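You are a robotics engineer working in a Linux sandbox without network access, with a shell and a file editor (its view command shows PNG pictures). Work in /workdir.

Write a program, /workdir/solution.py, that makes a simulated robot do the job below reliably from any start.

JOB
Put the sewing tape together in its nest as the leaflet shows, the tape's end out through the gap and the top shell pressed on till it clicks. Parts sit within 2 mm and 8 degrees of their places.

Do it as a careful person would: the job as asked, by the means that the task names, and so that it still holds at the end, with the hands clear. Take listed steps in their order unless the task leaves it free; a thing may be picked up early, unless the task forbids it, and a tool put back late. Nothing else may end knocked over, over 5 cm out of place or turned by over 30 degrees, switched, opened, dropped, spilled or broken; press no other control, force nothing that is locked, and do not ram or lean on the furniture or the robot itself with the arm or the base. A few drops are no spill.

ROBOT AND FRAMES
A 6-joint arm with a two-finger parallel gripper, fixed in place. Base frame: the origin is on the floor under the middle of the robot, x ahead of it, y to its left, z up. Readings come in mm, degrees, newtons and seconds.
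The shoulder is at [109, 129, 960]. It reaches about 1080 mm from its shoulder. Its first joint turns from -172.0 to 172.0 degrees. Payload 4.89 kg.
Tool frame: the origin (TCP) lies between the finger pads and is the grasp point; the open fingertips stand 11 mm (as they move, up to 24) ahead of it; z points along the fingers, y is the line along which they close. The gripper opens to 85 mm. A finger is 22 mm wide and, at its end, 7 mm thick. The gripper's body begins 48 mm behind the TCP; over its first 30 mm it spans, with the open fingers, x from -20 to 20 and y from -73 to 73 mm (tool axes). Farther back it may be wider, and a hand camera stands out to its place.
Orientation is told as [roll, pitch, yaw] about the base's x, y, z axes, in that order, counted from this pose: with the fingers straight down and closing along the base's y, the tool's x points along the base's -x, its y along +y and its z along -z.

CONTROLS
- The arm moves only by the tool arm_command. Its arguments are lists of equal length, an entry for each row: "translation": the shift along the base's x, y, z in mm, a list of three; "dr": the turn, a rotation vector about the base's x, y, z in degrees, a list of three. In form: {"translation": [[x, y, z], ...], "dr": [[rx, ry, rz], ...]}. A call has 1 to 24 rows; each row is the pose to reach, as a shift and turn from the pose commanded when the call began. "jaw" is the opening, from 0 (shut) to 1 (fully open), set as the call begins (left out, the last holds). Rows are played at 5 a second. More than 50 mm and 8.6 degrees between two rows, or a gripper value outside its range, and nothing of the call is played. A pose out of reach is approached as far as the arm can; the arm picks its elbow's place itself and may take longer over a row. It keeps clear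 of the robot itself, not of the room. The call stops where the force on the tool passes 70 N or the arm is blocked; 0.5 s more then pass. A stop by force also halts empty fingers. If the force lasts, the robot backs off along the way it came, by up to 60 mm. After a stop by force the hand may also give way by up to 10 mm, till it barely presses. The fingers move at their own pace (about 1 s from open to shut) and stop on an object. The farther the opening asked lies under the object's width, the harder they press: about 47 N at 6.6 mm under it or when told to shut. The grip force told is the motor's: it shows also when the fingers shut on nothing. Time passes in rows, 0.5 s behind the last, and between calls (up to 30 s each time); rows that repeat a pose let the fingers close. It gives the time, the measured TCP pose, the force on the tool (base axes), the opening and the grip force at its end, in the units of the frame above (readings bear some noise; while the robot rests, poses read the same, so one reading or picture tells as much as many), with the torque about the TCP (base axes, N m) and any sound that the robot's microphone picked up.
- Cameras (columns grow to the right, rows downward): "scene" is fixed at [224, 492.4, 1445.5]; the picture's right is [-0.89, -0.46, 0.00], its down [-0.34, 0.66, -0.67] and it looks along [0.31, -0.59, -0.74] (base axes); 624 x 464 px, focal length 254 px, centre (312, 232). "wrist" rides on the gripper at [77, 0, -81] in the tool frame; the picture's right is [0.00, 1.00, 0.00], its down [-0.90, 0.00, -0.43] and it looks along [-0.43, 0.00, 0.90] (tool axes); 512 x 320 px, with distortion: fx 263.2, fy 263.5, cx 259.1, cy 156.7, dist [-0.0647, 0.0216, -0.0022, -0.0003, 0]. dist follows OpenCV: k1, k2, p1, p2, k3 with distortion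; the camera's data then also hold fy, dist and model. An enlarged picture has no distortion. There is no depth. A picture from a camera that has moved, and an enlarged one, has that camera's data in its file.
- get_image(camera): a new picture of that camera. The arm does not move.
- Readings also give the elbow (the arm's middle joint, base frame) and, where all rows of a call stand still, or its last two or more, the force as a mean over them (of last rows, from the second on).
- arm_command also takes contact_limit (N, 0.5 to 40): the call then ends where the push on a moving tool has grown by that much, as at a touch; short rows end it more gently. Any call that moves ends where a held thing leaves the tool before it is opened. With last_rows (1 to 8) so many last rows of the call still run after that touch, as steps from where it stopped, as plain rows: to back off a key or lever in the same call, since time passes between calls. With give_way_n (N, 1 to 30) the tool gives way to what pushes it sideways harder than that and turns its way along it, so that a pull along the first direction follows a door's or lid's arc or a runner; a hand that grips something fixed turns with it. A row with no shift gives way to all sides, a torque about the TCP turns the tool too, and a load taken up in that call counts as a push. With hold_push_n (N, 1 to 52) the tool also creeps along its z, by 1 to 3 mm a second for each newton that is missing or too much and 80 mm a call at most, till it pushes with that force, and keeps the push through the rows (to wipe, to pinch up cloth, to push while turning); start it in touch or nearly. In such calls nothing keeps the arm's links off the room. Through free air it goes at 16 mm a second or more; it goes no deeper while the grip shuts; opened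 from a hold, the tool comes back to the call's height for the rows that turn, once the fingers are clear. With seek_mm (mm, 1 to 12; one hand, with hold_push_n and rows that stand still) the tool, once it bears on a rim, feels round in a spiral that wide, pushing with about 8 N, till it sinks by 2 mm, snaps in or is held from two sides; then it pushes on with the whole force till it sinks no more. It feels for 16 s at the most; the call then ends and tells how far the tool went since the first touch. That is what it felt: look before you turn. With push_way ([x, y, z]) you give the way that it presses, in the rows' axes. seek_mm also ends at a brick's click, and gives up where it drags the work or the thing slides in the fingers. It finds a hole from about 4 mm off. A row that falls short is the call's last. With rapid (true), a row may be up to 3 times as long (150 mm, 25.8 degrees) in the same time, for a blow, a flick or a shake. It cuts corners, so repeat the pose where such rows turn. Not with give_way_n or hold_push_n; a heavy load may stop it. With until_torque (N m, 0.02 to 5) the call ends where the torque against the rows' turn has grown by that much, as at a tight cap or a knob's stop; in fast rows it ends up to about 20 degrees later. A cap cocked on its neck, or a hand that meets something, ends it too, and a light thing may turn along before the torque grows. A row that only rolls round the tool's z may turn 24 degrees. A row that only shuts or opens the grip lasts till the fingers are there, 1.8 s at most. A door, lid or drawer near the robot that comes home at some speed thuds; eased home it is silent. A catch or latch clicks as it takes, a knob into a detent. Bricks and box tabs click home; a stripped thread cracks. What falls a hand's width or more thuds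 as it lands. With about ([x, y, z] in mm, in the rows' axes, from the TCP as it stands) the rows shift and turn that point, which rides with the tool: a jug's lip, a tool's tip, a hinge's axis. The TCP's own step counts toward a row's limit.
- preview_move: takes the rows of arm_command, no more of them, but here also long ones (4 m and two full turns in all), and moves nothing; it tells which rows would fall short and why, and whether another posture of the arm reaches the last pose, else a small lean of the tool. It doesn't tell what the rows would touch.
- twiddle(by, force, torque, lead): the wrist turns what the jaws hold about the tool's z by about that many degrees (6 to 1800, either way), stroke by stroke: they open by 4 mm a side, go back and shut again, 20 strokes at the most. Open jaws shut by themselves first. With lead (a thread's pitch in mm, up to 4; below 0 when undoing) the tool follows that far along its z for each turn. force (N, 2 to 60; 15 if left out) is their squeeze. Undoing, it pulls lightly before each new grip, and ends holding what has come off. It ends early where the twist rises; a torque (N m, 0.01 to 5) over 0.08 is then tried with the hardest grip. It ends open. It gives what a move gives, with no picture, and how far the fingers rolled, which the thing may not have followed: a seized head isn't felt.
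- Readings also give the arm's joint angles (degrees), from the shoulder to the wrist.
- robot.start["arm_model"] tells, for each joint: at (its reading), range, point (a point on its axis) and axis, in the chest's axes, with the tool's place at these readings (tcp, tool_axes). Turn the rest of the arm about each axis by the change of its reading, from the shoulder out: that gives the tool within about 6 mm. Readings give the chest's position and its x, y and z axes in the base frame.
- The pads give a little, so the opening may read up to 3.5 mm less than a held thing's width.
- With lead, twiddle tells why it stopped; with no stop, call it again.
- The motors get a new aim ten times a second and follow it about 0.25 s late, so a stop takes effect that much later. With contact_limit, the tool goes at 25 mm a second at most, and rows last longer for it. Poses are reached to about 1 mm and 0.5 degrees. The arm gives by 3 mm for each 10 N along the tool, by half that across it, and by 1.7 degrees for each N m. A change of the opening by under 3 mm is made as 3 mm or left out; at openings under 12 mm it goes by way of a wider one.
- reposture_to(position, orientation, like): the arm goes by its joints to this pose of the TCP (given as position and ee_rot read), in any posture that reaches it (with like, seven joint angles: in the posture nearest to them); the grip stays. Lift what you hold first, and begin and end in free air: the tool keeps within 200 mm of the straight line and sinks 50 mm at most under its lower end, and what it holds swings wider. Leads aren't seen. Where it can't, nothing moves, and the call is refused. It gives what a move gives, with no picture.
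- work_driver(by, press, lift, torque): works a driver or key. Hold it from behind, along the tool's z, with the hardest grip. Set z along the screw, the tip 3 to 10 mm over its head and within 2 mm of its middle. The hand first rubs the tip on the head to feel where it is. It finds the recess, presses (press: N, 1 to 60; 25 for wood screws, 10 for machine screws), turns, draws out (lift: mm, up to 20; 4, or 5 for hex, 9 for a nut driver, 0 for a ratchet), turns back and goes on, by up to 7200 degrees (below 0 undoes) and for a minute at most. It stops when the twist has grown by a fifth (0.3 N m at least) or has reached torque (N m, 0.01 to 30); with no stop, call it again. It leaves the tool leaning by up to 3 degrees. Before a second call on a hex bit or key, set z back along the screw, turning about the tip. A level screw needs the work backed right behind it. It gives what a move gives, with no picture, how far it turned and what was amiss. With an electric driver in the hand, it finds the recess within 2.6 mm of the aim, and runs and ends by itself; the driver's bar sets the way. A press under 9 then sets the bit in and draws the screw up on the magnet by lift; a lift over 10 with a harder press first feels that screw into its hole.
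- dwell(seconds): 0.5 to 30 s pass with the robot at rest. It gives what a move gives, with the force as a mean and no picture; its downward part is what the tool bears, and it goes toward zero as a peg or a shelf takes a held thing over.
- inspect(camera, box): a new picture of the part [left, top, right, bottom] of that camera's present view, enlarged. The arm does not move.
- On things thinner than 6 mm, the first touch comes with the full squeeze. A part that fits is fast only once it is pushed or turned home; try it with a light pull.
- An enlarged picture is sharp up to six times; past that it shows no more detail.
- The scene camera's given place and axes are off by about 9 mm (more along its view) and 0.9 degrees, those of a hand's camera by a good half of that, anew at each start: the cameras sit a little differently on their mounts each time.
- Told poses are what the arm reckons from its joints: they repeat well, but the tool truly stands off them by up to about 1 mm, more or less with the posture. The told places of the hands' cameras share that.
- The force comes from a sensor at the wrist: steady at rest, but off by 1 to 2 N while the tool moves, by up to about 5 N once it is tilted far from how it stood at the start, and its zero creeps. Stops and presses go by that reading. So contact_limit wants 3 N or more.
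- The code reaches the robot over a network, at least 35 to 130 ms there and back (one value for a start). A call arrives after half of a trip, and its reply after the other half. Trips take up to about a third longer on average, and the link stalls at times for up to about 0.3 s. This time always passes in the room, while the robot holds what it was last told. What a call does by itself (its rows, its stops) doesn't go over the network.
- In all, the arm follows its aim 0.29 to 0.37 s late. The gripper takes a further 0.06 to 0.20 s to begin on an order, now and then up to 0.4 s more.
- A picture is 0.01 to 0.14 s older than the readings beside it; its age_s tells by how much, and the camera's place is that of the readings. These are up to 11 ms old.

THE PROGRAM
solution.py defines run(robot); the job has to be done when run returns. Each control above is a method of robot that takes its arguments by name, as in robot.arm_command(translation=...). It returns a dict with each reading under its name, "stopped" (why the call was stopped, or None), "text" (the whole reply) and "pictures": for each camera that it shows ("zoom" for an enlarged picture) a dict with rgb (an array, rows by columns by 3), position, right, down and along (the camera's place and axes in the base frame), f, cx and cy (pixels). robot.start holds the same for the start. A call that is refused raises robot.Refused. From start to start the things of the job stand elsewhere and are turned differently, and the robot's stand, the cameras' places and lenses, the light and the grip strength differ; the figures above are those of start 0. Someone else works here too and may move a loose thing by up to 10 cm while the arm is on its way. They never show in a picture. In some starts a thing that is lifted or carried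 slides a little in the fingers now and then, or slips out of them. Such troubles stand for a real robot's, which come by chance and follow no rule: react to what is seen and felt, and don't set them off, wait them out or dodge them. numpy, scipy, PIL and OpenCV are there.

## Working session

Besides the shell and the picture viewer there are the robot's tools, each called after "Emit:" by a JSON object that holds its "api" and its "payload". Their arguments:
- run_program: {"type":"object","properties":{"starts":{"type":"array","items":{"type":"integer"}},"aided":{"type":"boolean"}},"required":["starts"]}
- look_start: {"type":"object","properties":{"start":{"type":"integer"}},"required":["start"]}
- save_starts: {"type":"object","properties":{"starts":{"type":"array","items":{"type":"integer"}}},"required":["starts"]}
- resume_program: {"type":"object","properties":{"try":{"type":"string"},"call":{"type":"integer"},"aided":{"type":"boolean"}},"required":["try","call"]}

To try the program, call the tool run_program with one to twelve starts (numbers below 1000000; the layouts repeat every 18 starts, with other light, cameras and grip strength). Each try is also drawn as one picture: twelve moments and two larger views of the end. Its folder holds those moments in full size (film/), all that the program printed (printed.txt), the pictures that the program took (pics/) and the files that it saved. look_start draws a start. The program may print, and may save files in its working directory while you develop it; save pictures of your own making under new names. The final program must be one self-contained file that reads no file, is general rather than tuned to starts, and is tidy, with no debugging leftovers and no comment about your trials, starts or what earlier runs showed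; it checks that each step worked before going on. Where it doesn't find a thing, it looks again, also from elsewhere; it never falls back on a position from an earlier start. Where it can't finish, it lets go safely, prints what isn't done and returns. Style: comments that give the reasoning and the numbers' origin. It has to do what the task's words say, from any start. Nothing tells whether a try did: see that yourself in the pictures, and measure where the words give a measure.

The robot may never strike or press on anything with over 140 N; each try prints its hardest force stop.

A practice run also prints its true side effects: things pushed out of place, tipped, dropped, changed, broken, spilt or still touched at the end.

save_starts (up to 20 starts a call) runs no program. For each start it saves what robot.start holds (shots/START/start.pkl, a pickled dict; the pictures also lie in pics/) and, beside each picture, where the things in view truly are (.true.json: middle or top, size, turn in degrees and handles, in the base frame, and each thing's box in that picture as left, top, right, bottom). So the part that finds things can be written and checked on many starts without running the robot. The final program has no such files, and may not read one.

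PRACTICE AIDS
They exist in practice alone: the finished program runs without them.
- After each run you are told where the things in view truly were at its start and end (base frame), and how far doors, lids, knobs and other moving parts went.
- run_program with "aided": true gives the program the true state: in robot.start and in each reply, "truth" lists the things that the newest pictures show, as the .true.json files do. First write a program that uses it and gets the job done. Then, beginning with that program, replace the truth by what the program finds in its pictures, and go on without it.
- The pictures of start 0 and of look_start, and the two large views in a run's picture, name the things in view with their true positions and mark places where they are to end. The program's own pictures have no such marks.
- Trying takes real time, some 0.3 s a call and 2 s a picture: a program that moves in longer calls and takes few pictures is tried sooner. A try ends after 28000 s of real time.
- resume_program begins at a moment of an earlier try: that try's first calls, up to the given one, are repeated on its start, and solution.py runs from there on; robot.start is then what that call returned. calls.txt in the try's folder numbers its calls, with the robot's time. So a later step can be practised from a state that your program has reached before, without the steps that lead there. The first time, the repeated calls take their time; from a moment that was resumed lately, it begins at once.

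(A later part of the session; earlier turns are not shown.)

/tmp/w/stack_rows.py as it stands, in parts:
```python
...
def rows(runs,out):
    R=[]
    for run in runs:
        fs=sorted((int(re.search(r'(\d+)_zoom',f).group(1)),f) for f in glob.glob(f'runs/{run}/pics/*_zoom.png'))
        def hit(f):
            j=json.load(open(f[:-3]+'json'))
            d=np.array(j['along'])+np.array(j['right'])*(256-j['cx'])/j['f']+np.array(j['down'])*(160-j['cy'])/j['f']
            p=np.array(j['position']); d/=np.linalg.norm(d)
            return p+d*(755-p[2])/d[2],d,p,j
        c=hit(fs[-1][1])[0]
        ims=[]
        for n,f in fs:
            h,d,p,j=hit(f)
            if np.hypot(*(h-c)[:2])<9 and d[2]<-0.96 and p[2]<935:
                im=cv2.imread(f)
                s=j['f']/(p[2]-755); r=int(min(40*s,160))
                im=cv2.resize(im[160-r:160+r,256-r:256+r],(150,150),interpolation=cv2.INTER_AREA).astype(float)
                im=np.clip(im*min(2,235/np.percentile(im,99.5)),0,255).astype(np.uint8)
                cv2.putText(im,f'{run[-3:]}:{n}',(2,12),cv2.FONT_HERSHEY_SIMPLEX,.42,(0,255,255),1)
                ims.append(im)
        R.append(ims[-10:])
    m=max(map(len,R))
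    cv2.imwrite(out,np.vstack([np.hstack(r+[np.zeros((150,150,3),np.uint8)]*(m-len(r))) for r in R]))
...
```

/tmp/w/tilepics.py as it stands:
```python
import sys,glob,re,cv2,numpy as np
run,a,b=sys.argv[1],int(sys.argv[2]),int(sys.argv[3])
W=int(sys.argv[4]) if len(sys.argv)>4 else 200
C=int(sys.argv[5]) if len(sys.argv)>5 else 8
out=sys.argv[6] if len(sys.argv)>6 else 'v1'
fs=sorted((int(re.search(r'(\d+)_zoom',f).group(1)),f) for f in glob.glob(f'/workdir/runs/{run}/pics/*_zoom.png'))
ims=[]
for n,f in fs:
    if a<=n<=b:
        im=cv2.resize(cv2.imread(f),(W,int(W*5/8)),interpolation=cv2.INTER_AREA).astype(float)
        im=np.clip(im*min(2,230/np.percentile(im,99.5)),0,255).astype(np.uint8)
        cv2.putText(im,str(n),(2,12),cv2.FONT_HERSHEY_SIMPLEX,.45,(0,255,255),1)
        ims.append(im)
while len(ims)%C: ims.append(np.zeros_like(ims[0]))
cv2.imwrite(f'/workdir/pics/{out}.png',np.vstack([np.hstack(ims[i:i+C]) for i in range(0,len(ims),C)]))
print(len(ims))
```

View /workdir/pics/check_a.png

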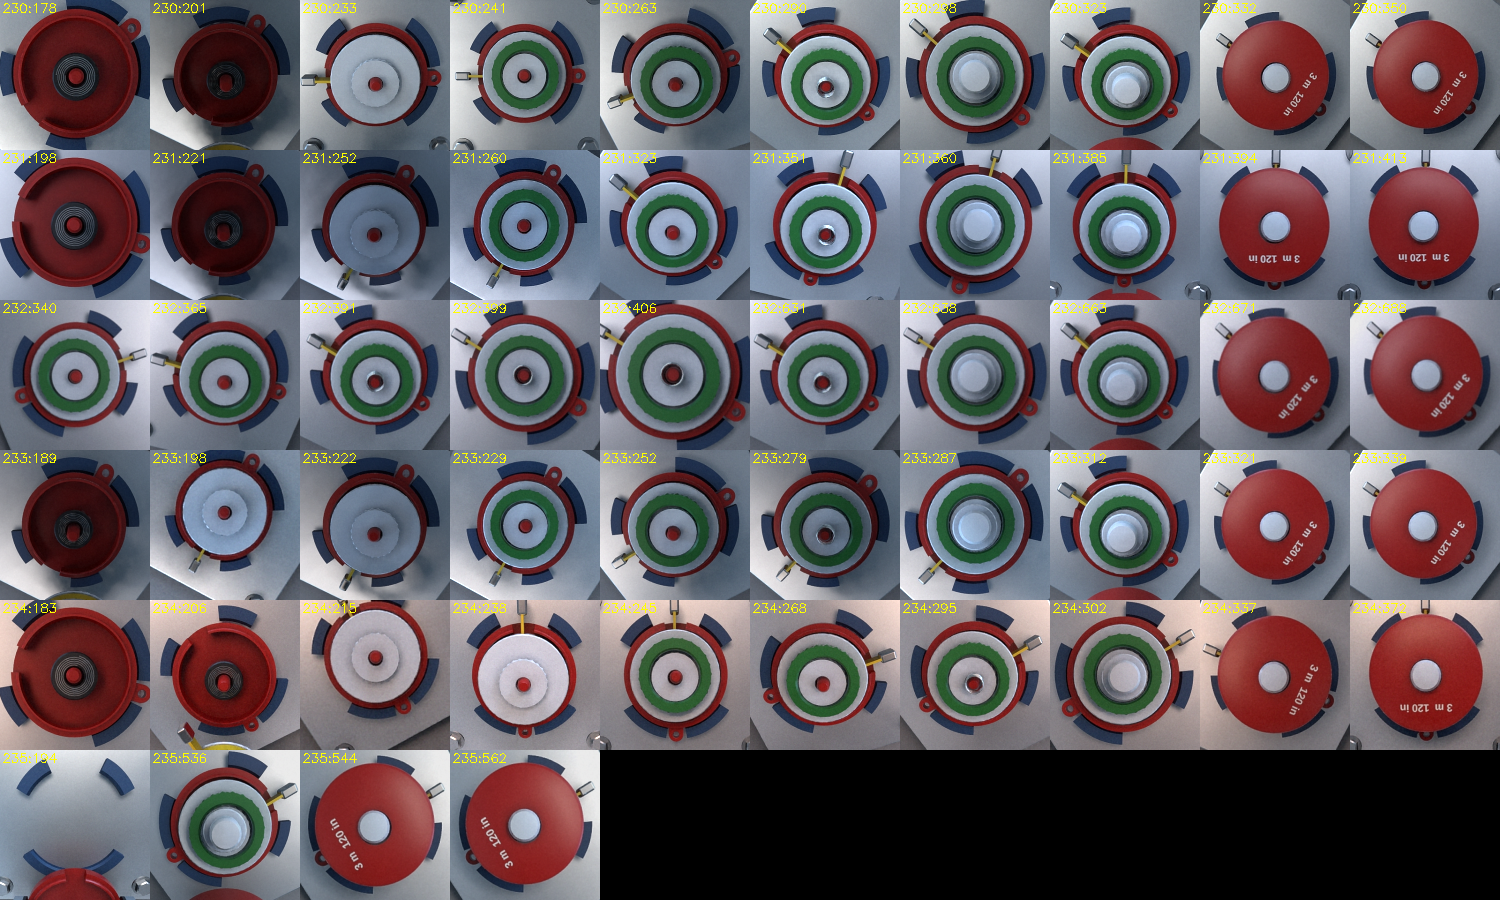

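View /workdir/pics/check_b.png

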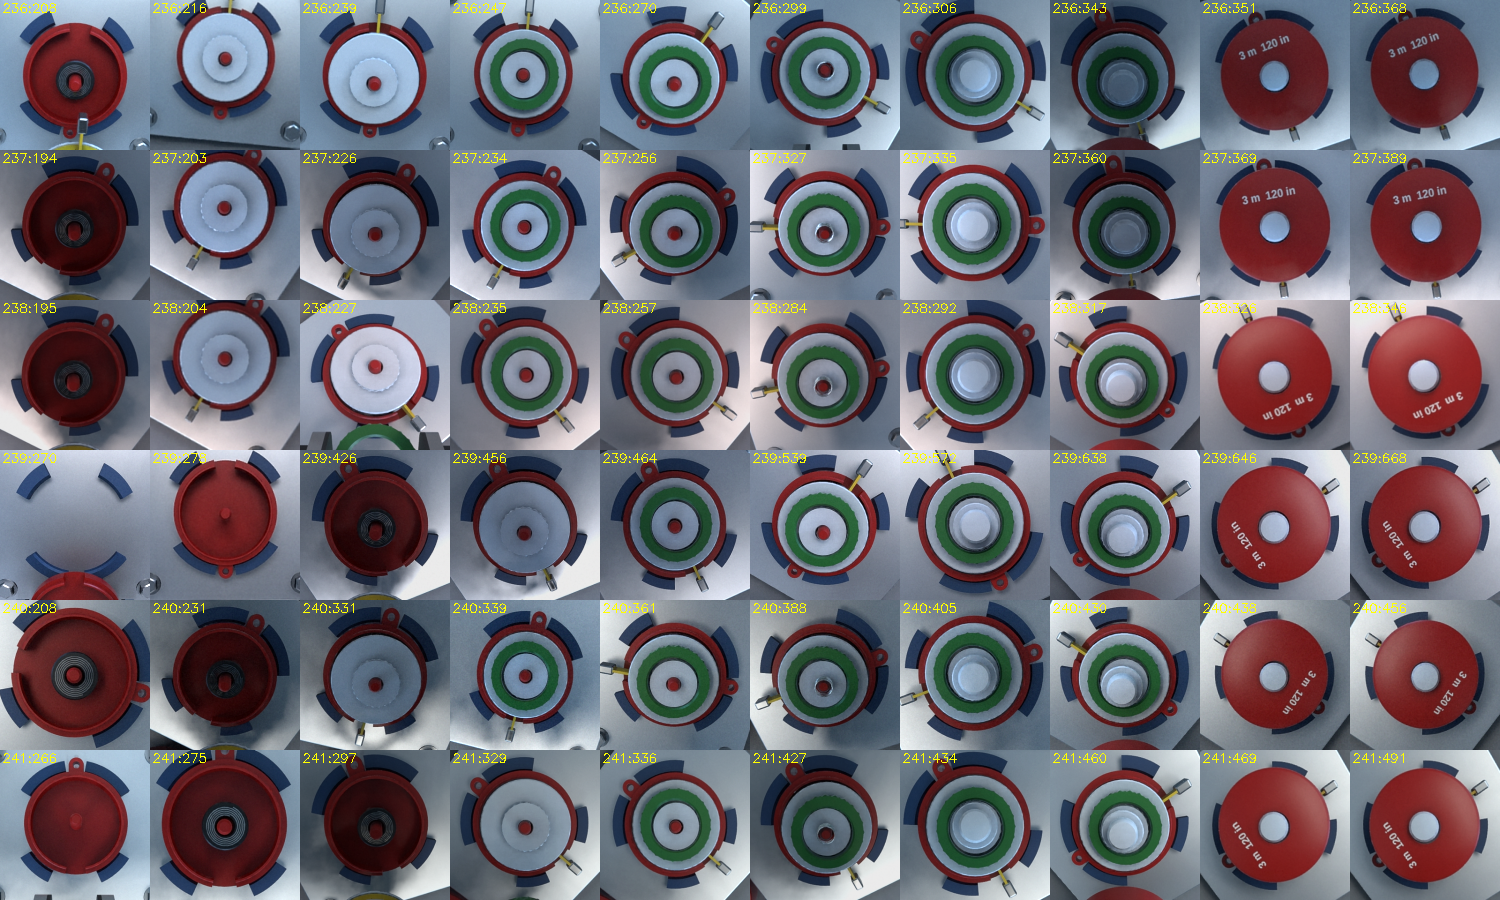

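```bash
cd /workdir && sed -e 's/<9 and d\[2\]<-0.96 and p\[2\]<935/<16 and d[2]<-0.9 and p[2]<935/' -e 's/R.append(ims\[-10:\])/R+=[ims[i:i+10] for i in range(0,len(ims),10)]/' -e '/^rows(\[f/d' /tmp/w/stack_rows.py > /tmp/w/stack_rows2.py && echo "rows(sys.argv[2:],sys.argv[1])" >> /tmp/w/stack_rows2.py && python3 /tmp/w/stack_rows2.py pics/check_e.png 101_start232 101_start235 101_start239
```

```text
(no output)
```

View /workdir/pics/check_e.png

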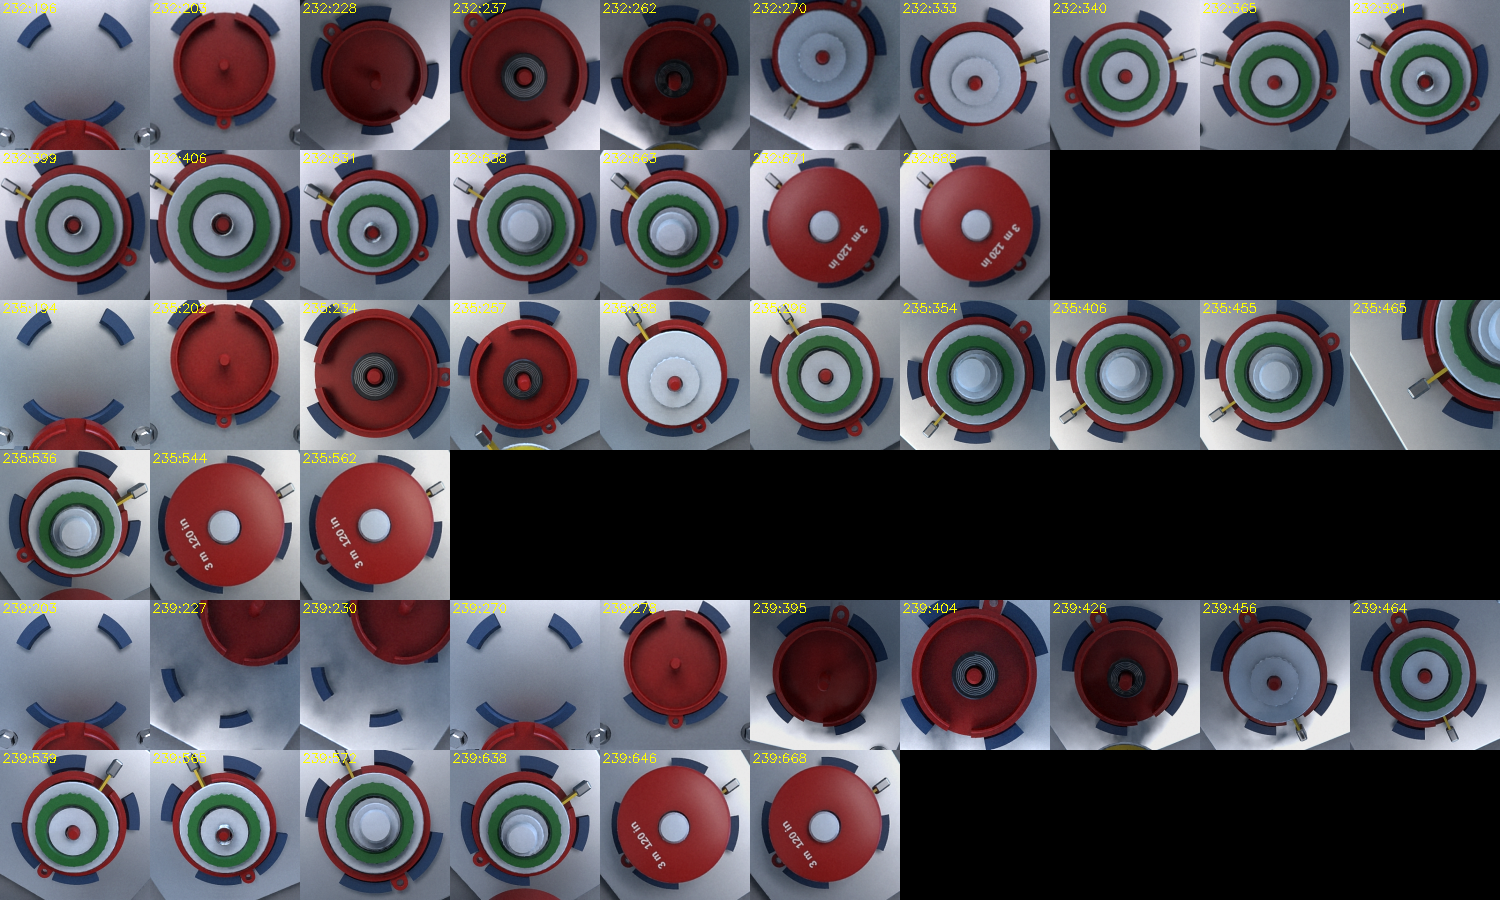

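View /workdir/pics/check_c.png

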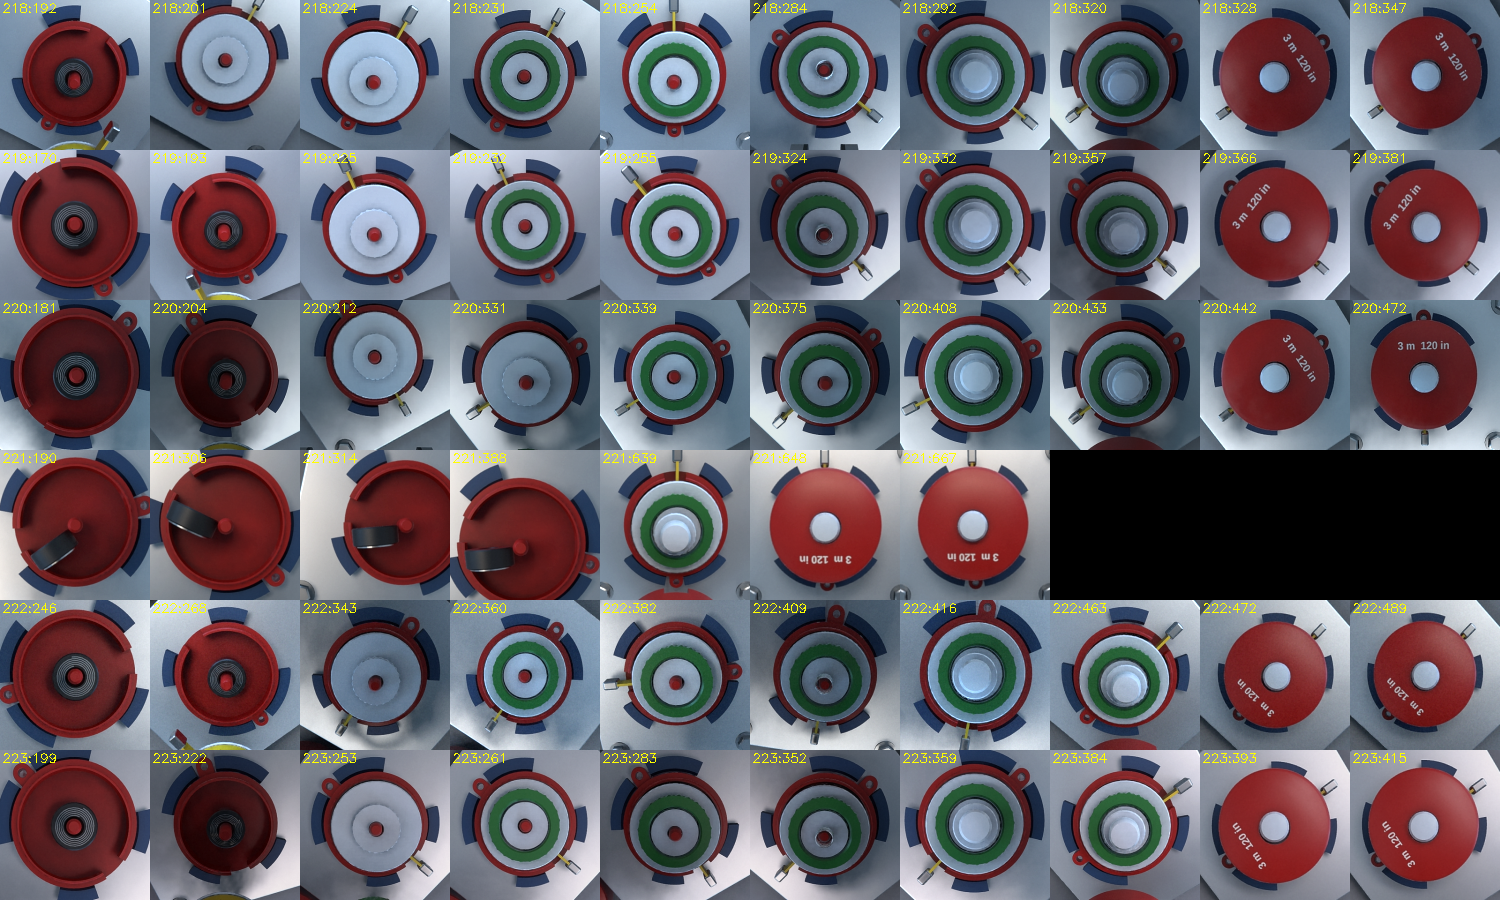

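View /workdir/pics/check_d.png

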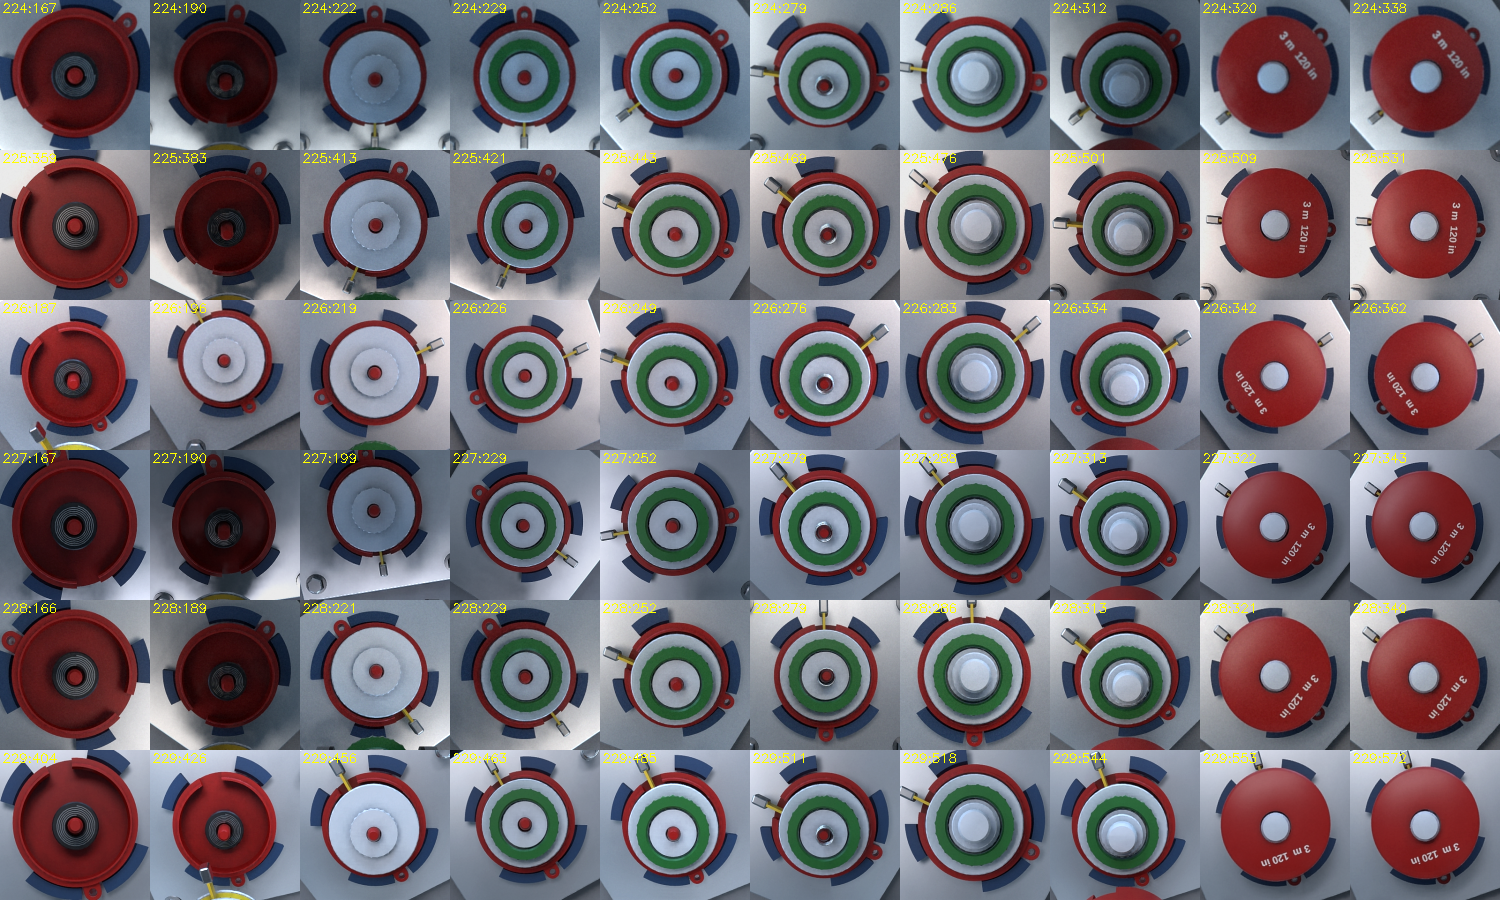

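```bash
cd /workdir && python3 /tmp/w/tilepics.py 100_start220 394 408 300 5 t1; python3 /tmp/w/tilepics.py 101_start235 340 354 300 5 t2; sed -i 's/<16 and/<30 and/' /tmp/w/stack_rows2.py; python3 /tmp/w/stack_rows2.py pics/t3.png 100_start221; python3 -c "
import cv2,numpy as np
cv2.imwrite('pics/check_f.png',np.vstack([cv2.imread(f'pics/t{i}.png') for i in (1,2,3)]))"
cmp solution.py final_v6.py && echo same; grep -n -i -E "truth|pickle|open\(|debug|trial|imwrite|\.save" solution.py; grep -n -E "^(import|from) " solution.py; python3 -m pyflakes solution.py 2>&1 | head
```

```text
5
5
same
8:import copy
9:from dataclasses import dataclass, field
10:from functools import partial
11:from itertools import product
12:from operator import itemgetter
14:import cv2
15:import numpy as np
16:from scipy.optimize import least_squares
17:from scipy.spatial.transform import Rotation
python3.13: No module named pyflakes
```

View /workdir/pics/check_f.png

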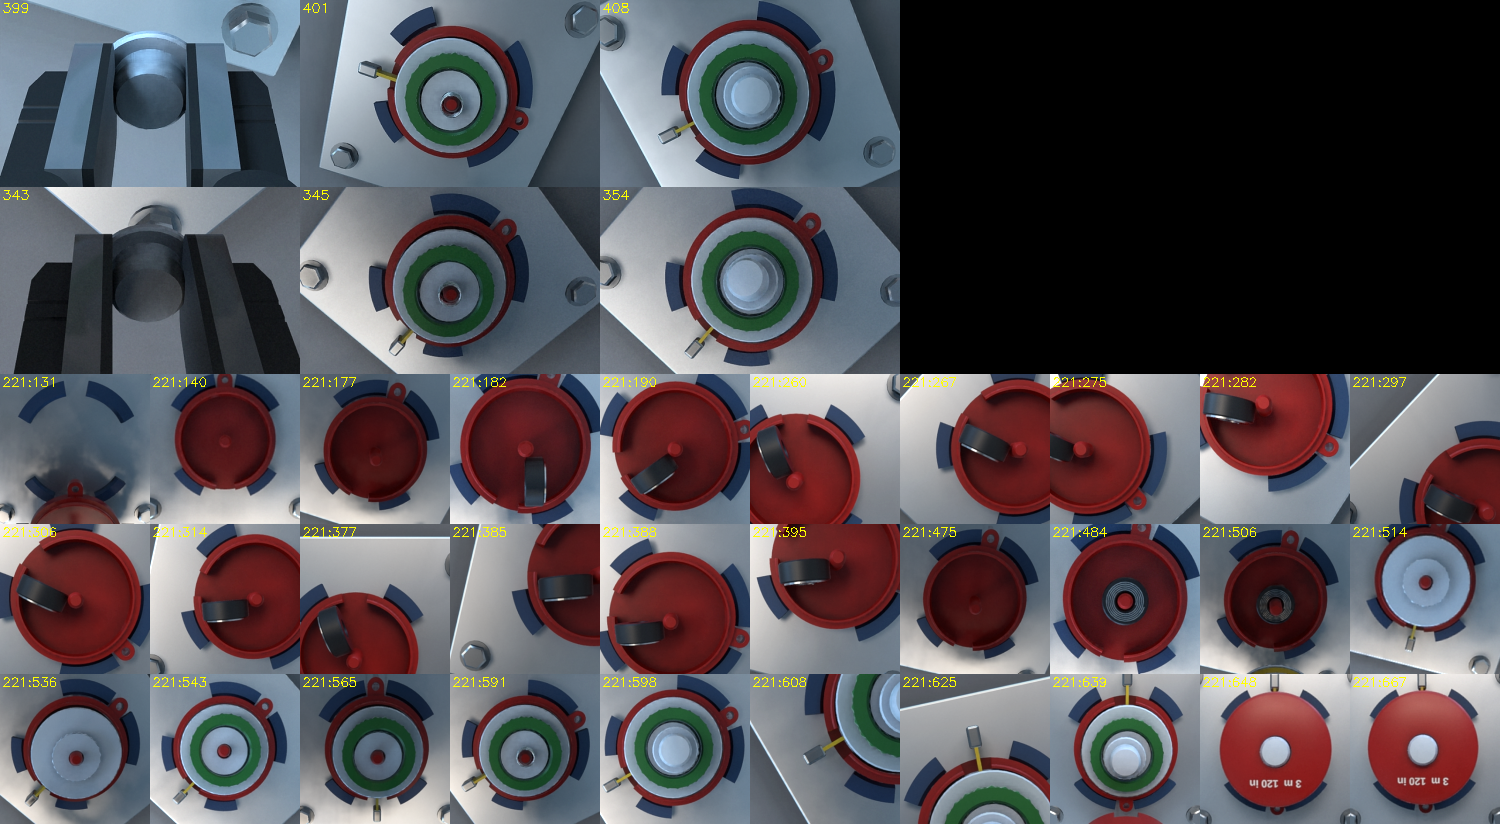

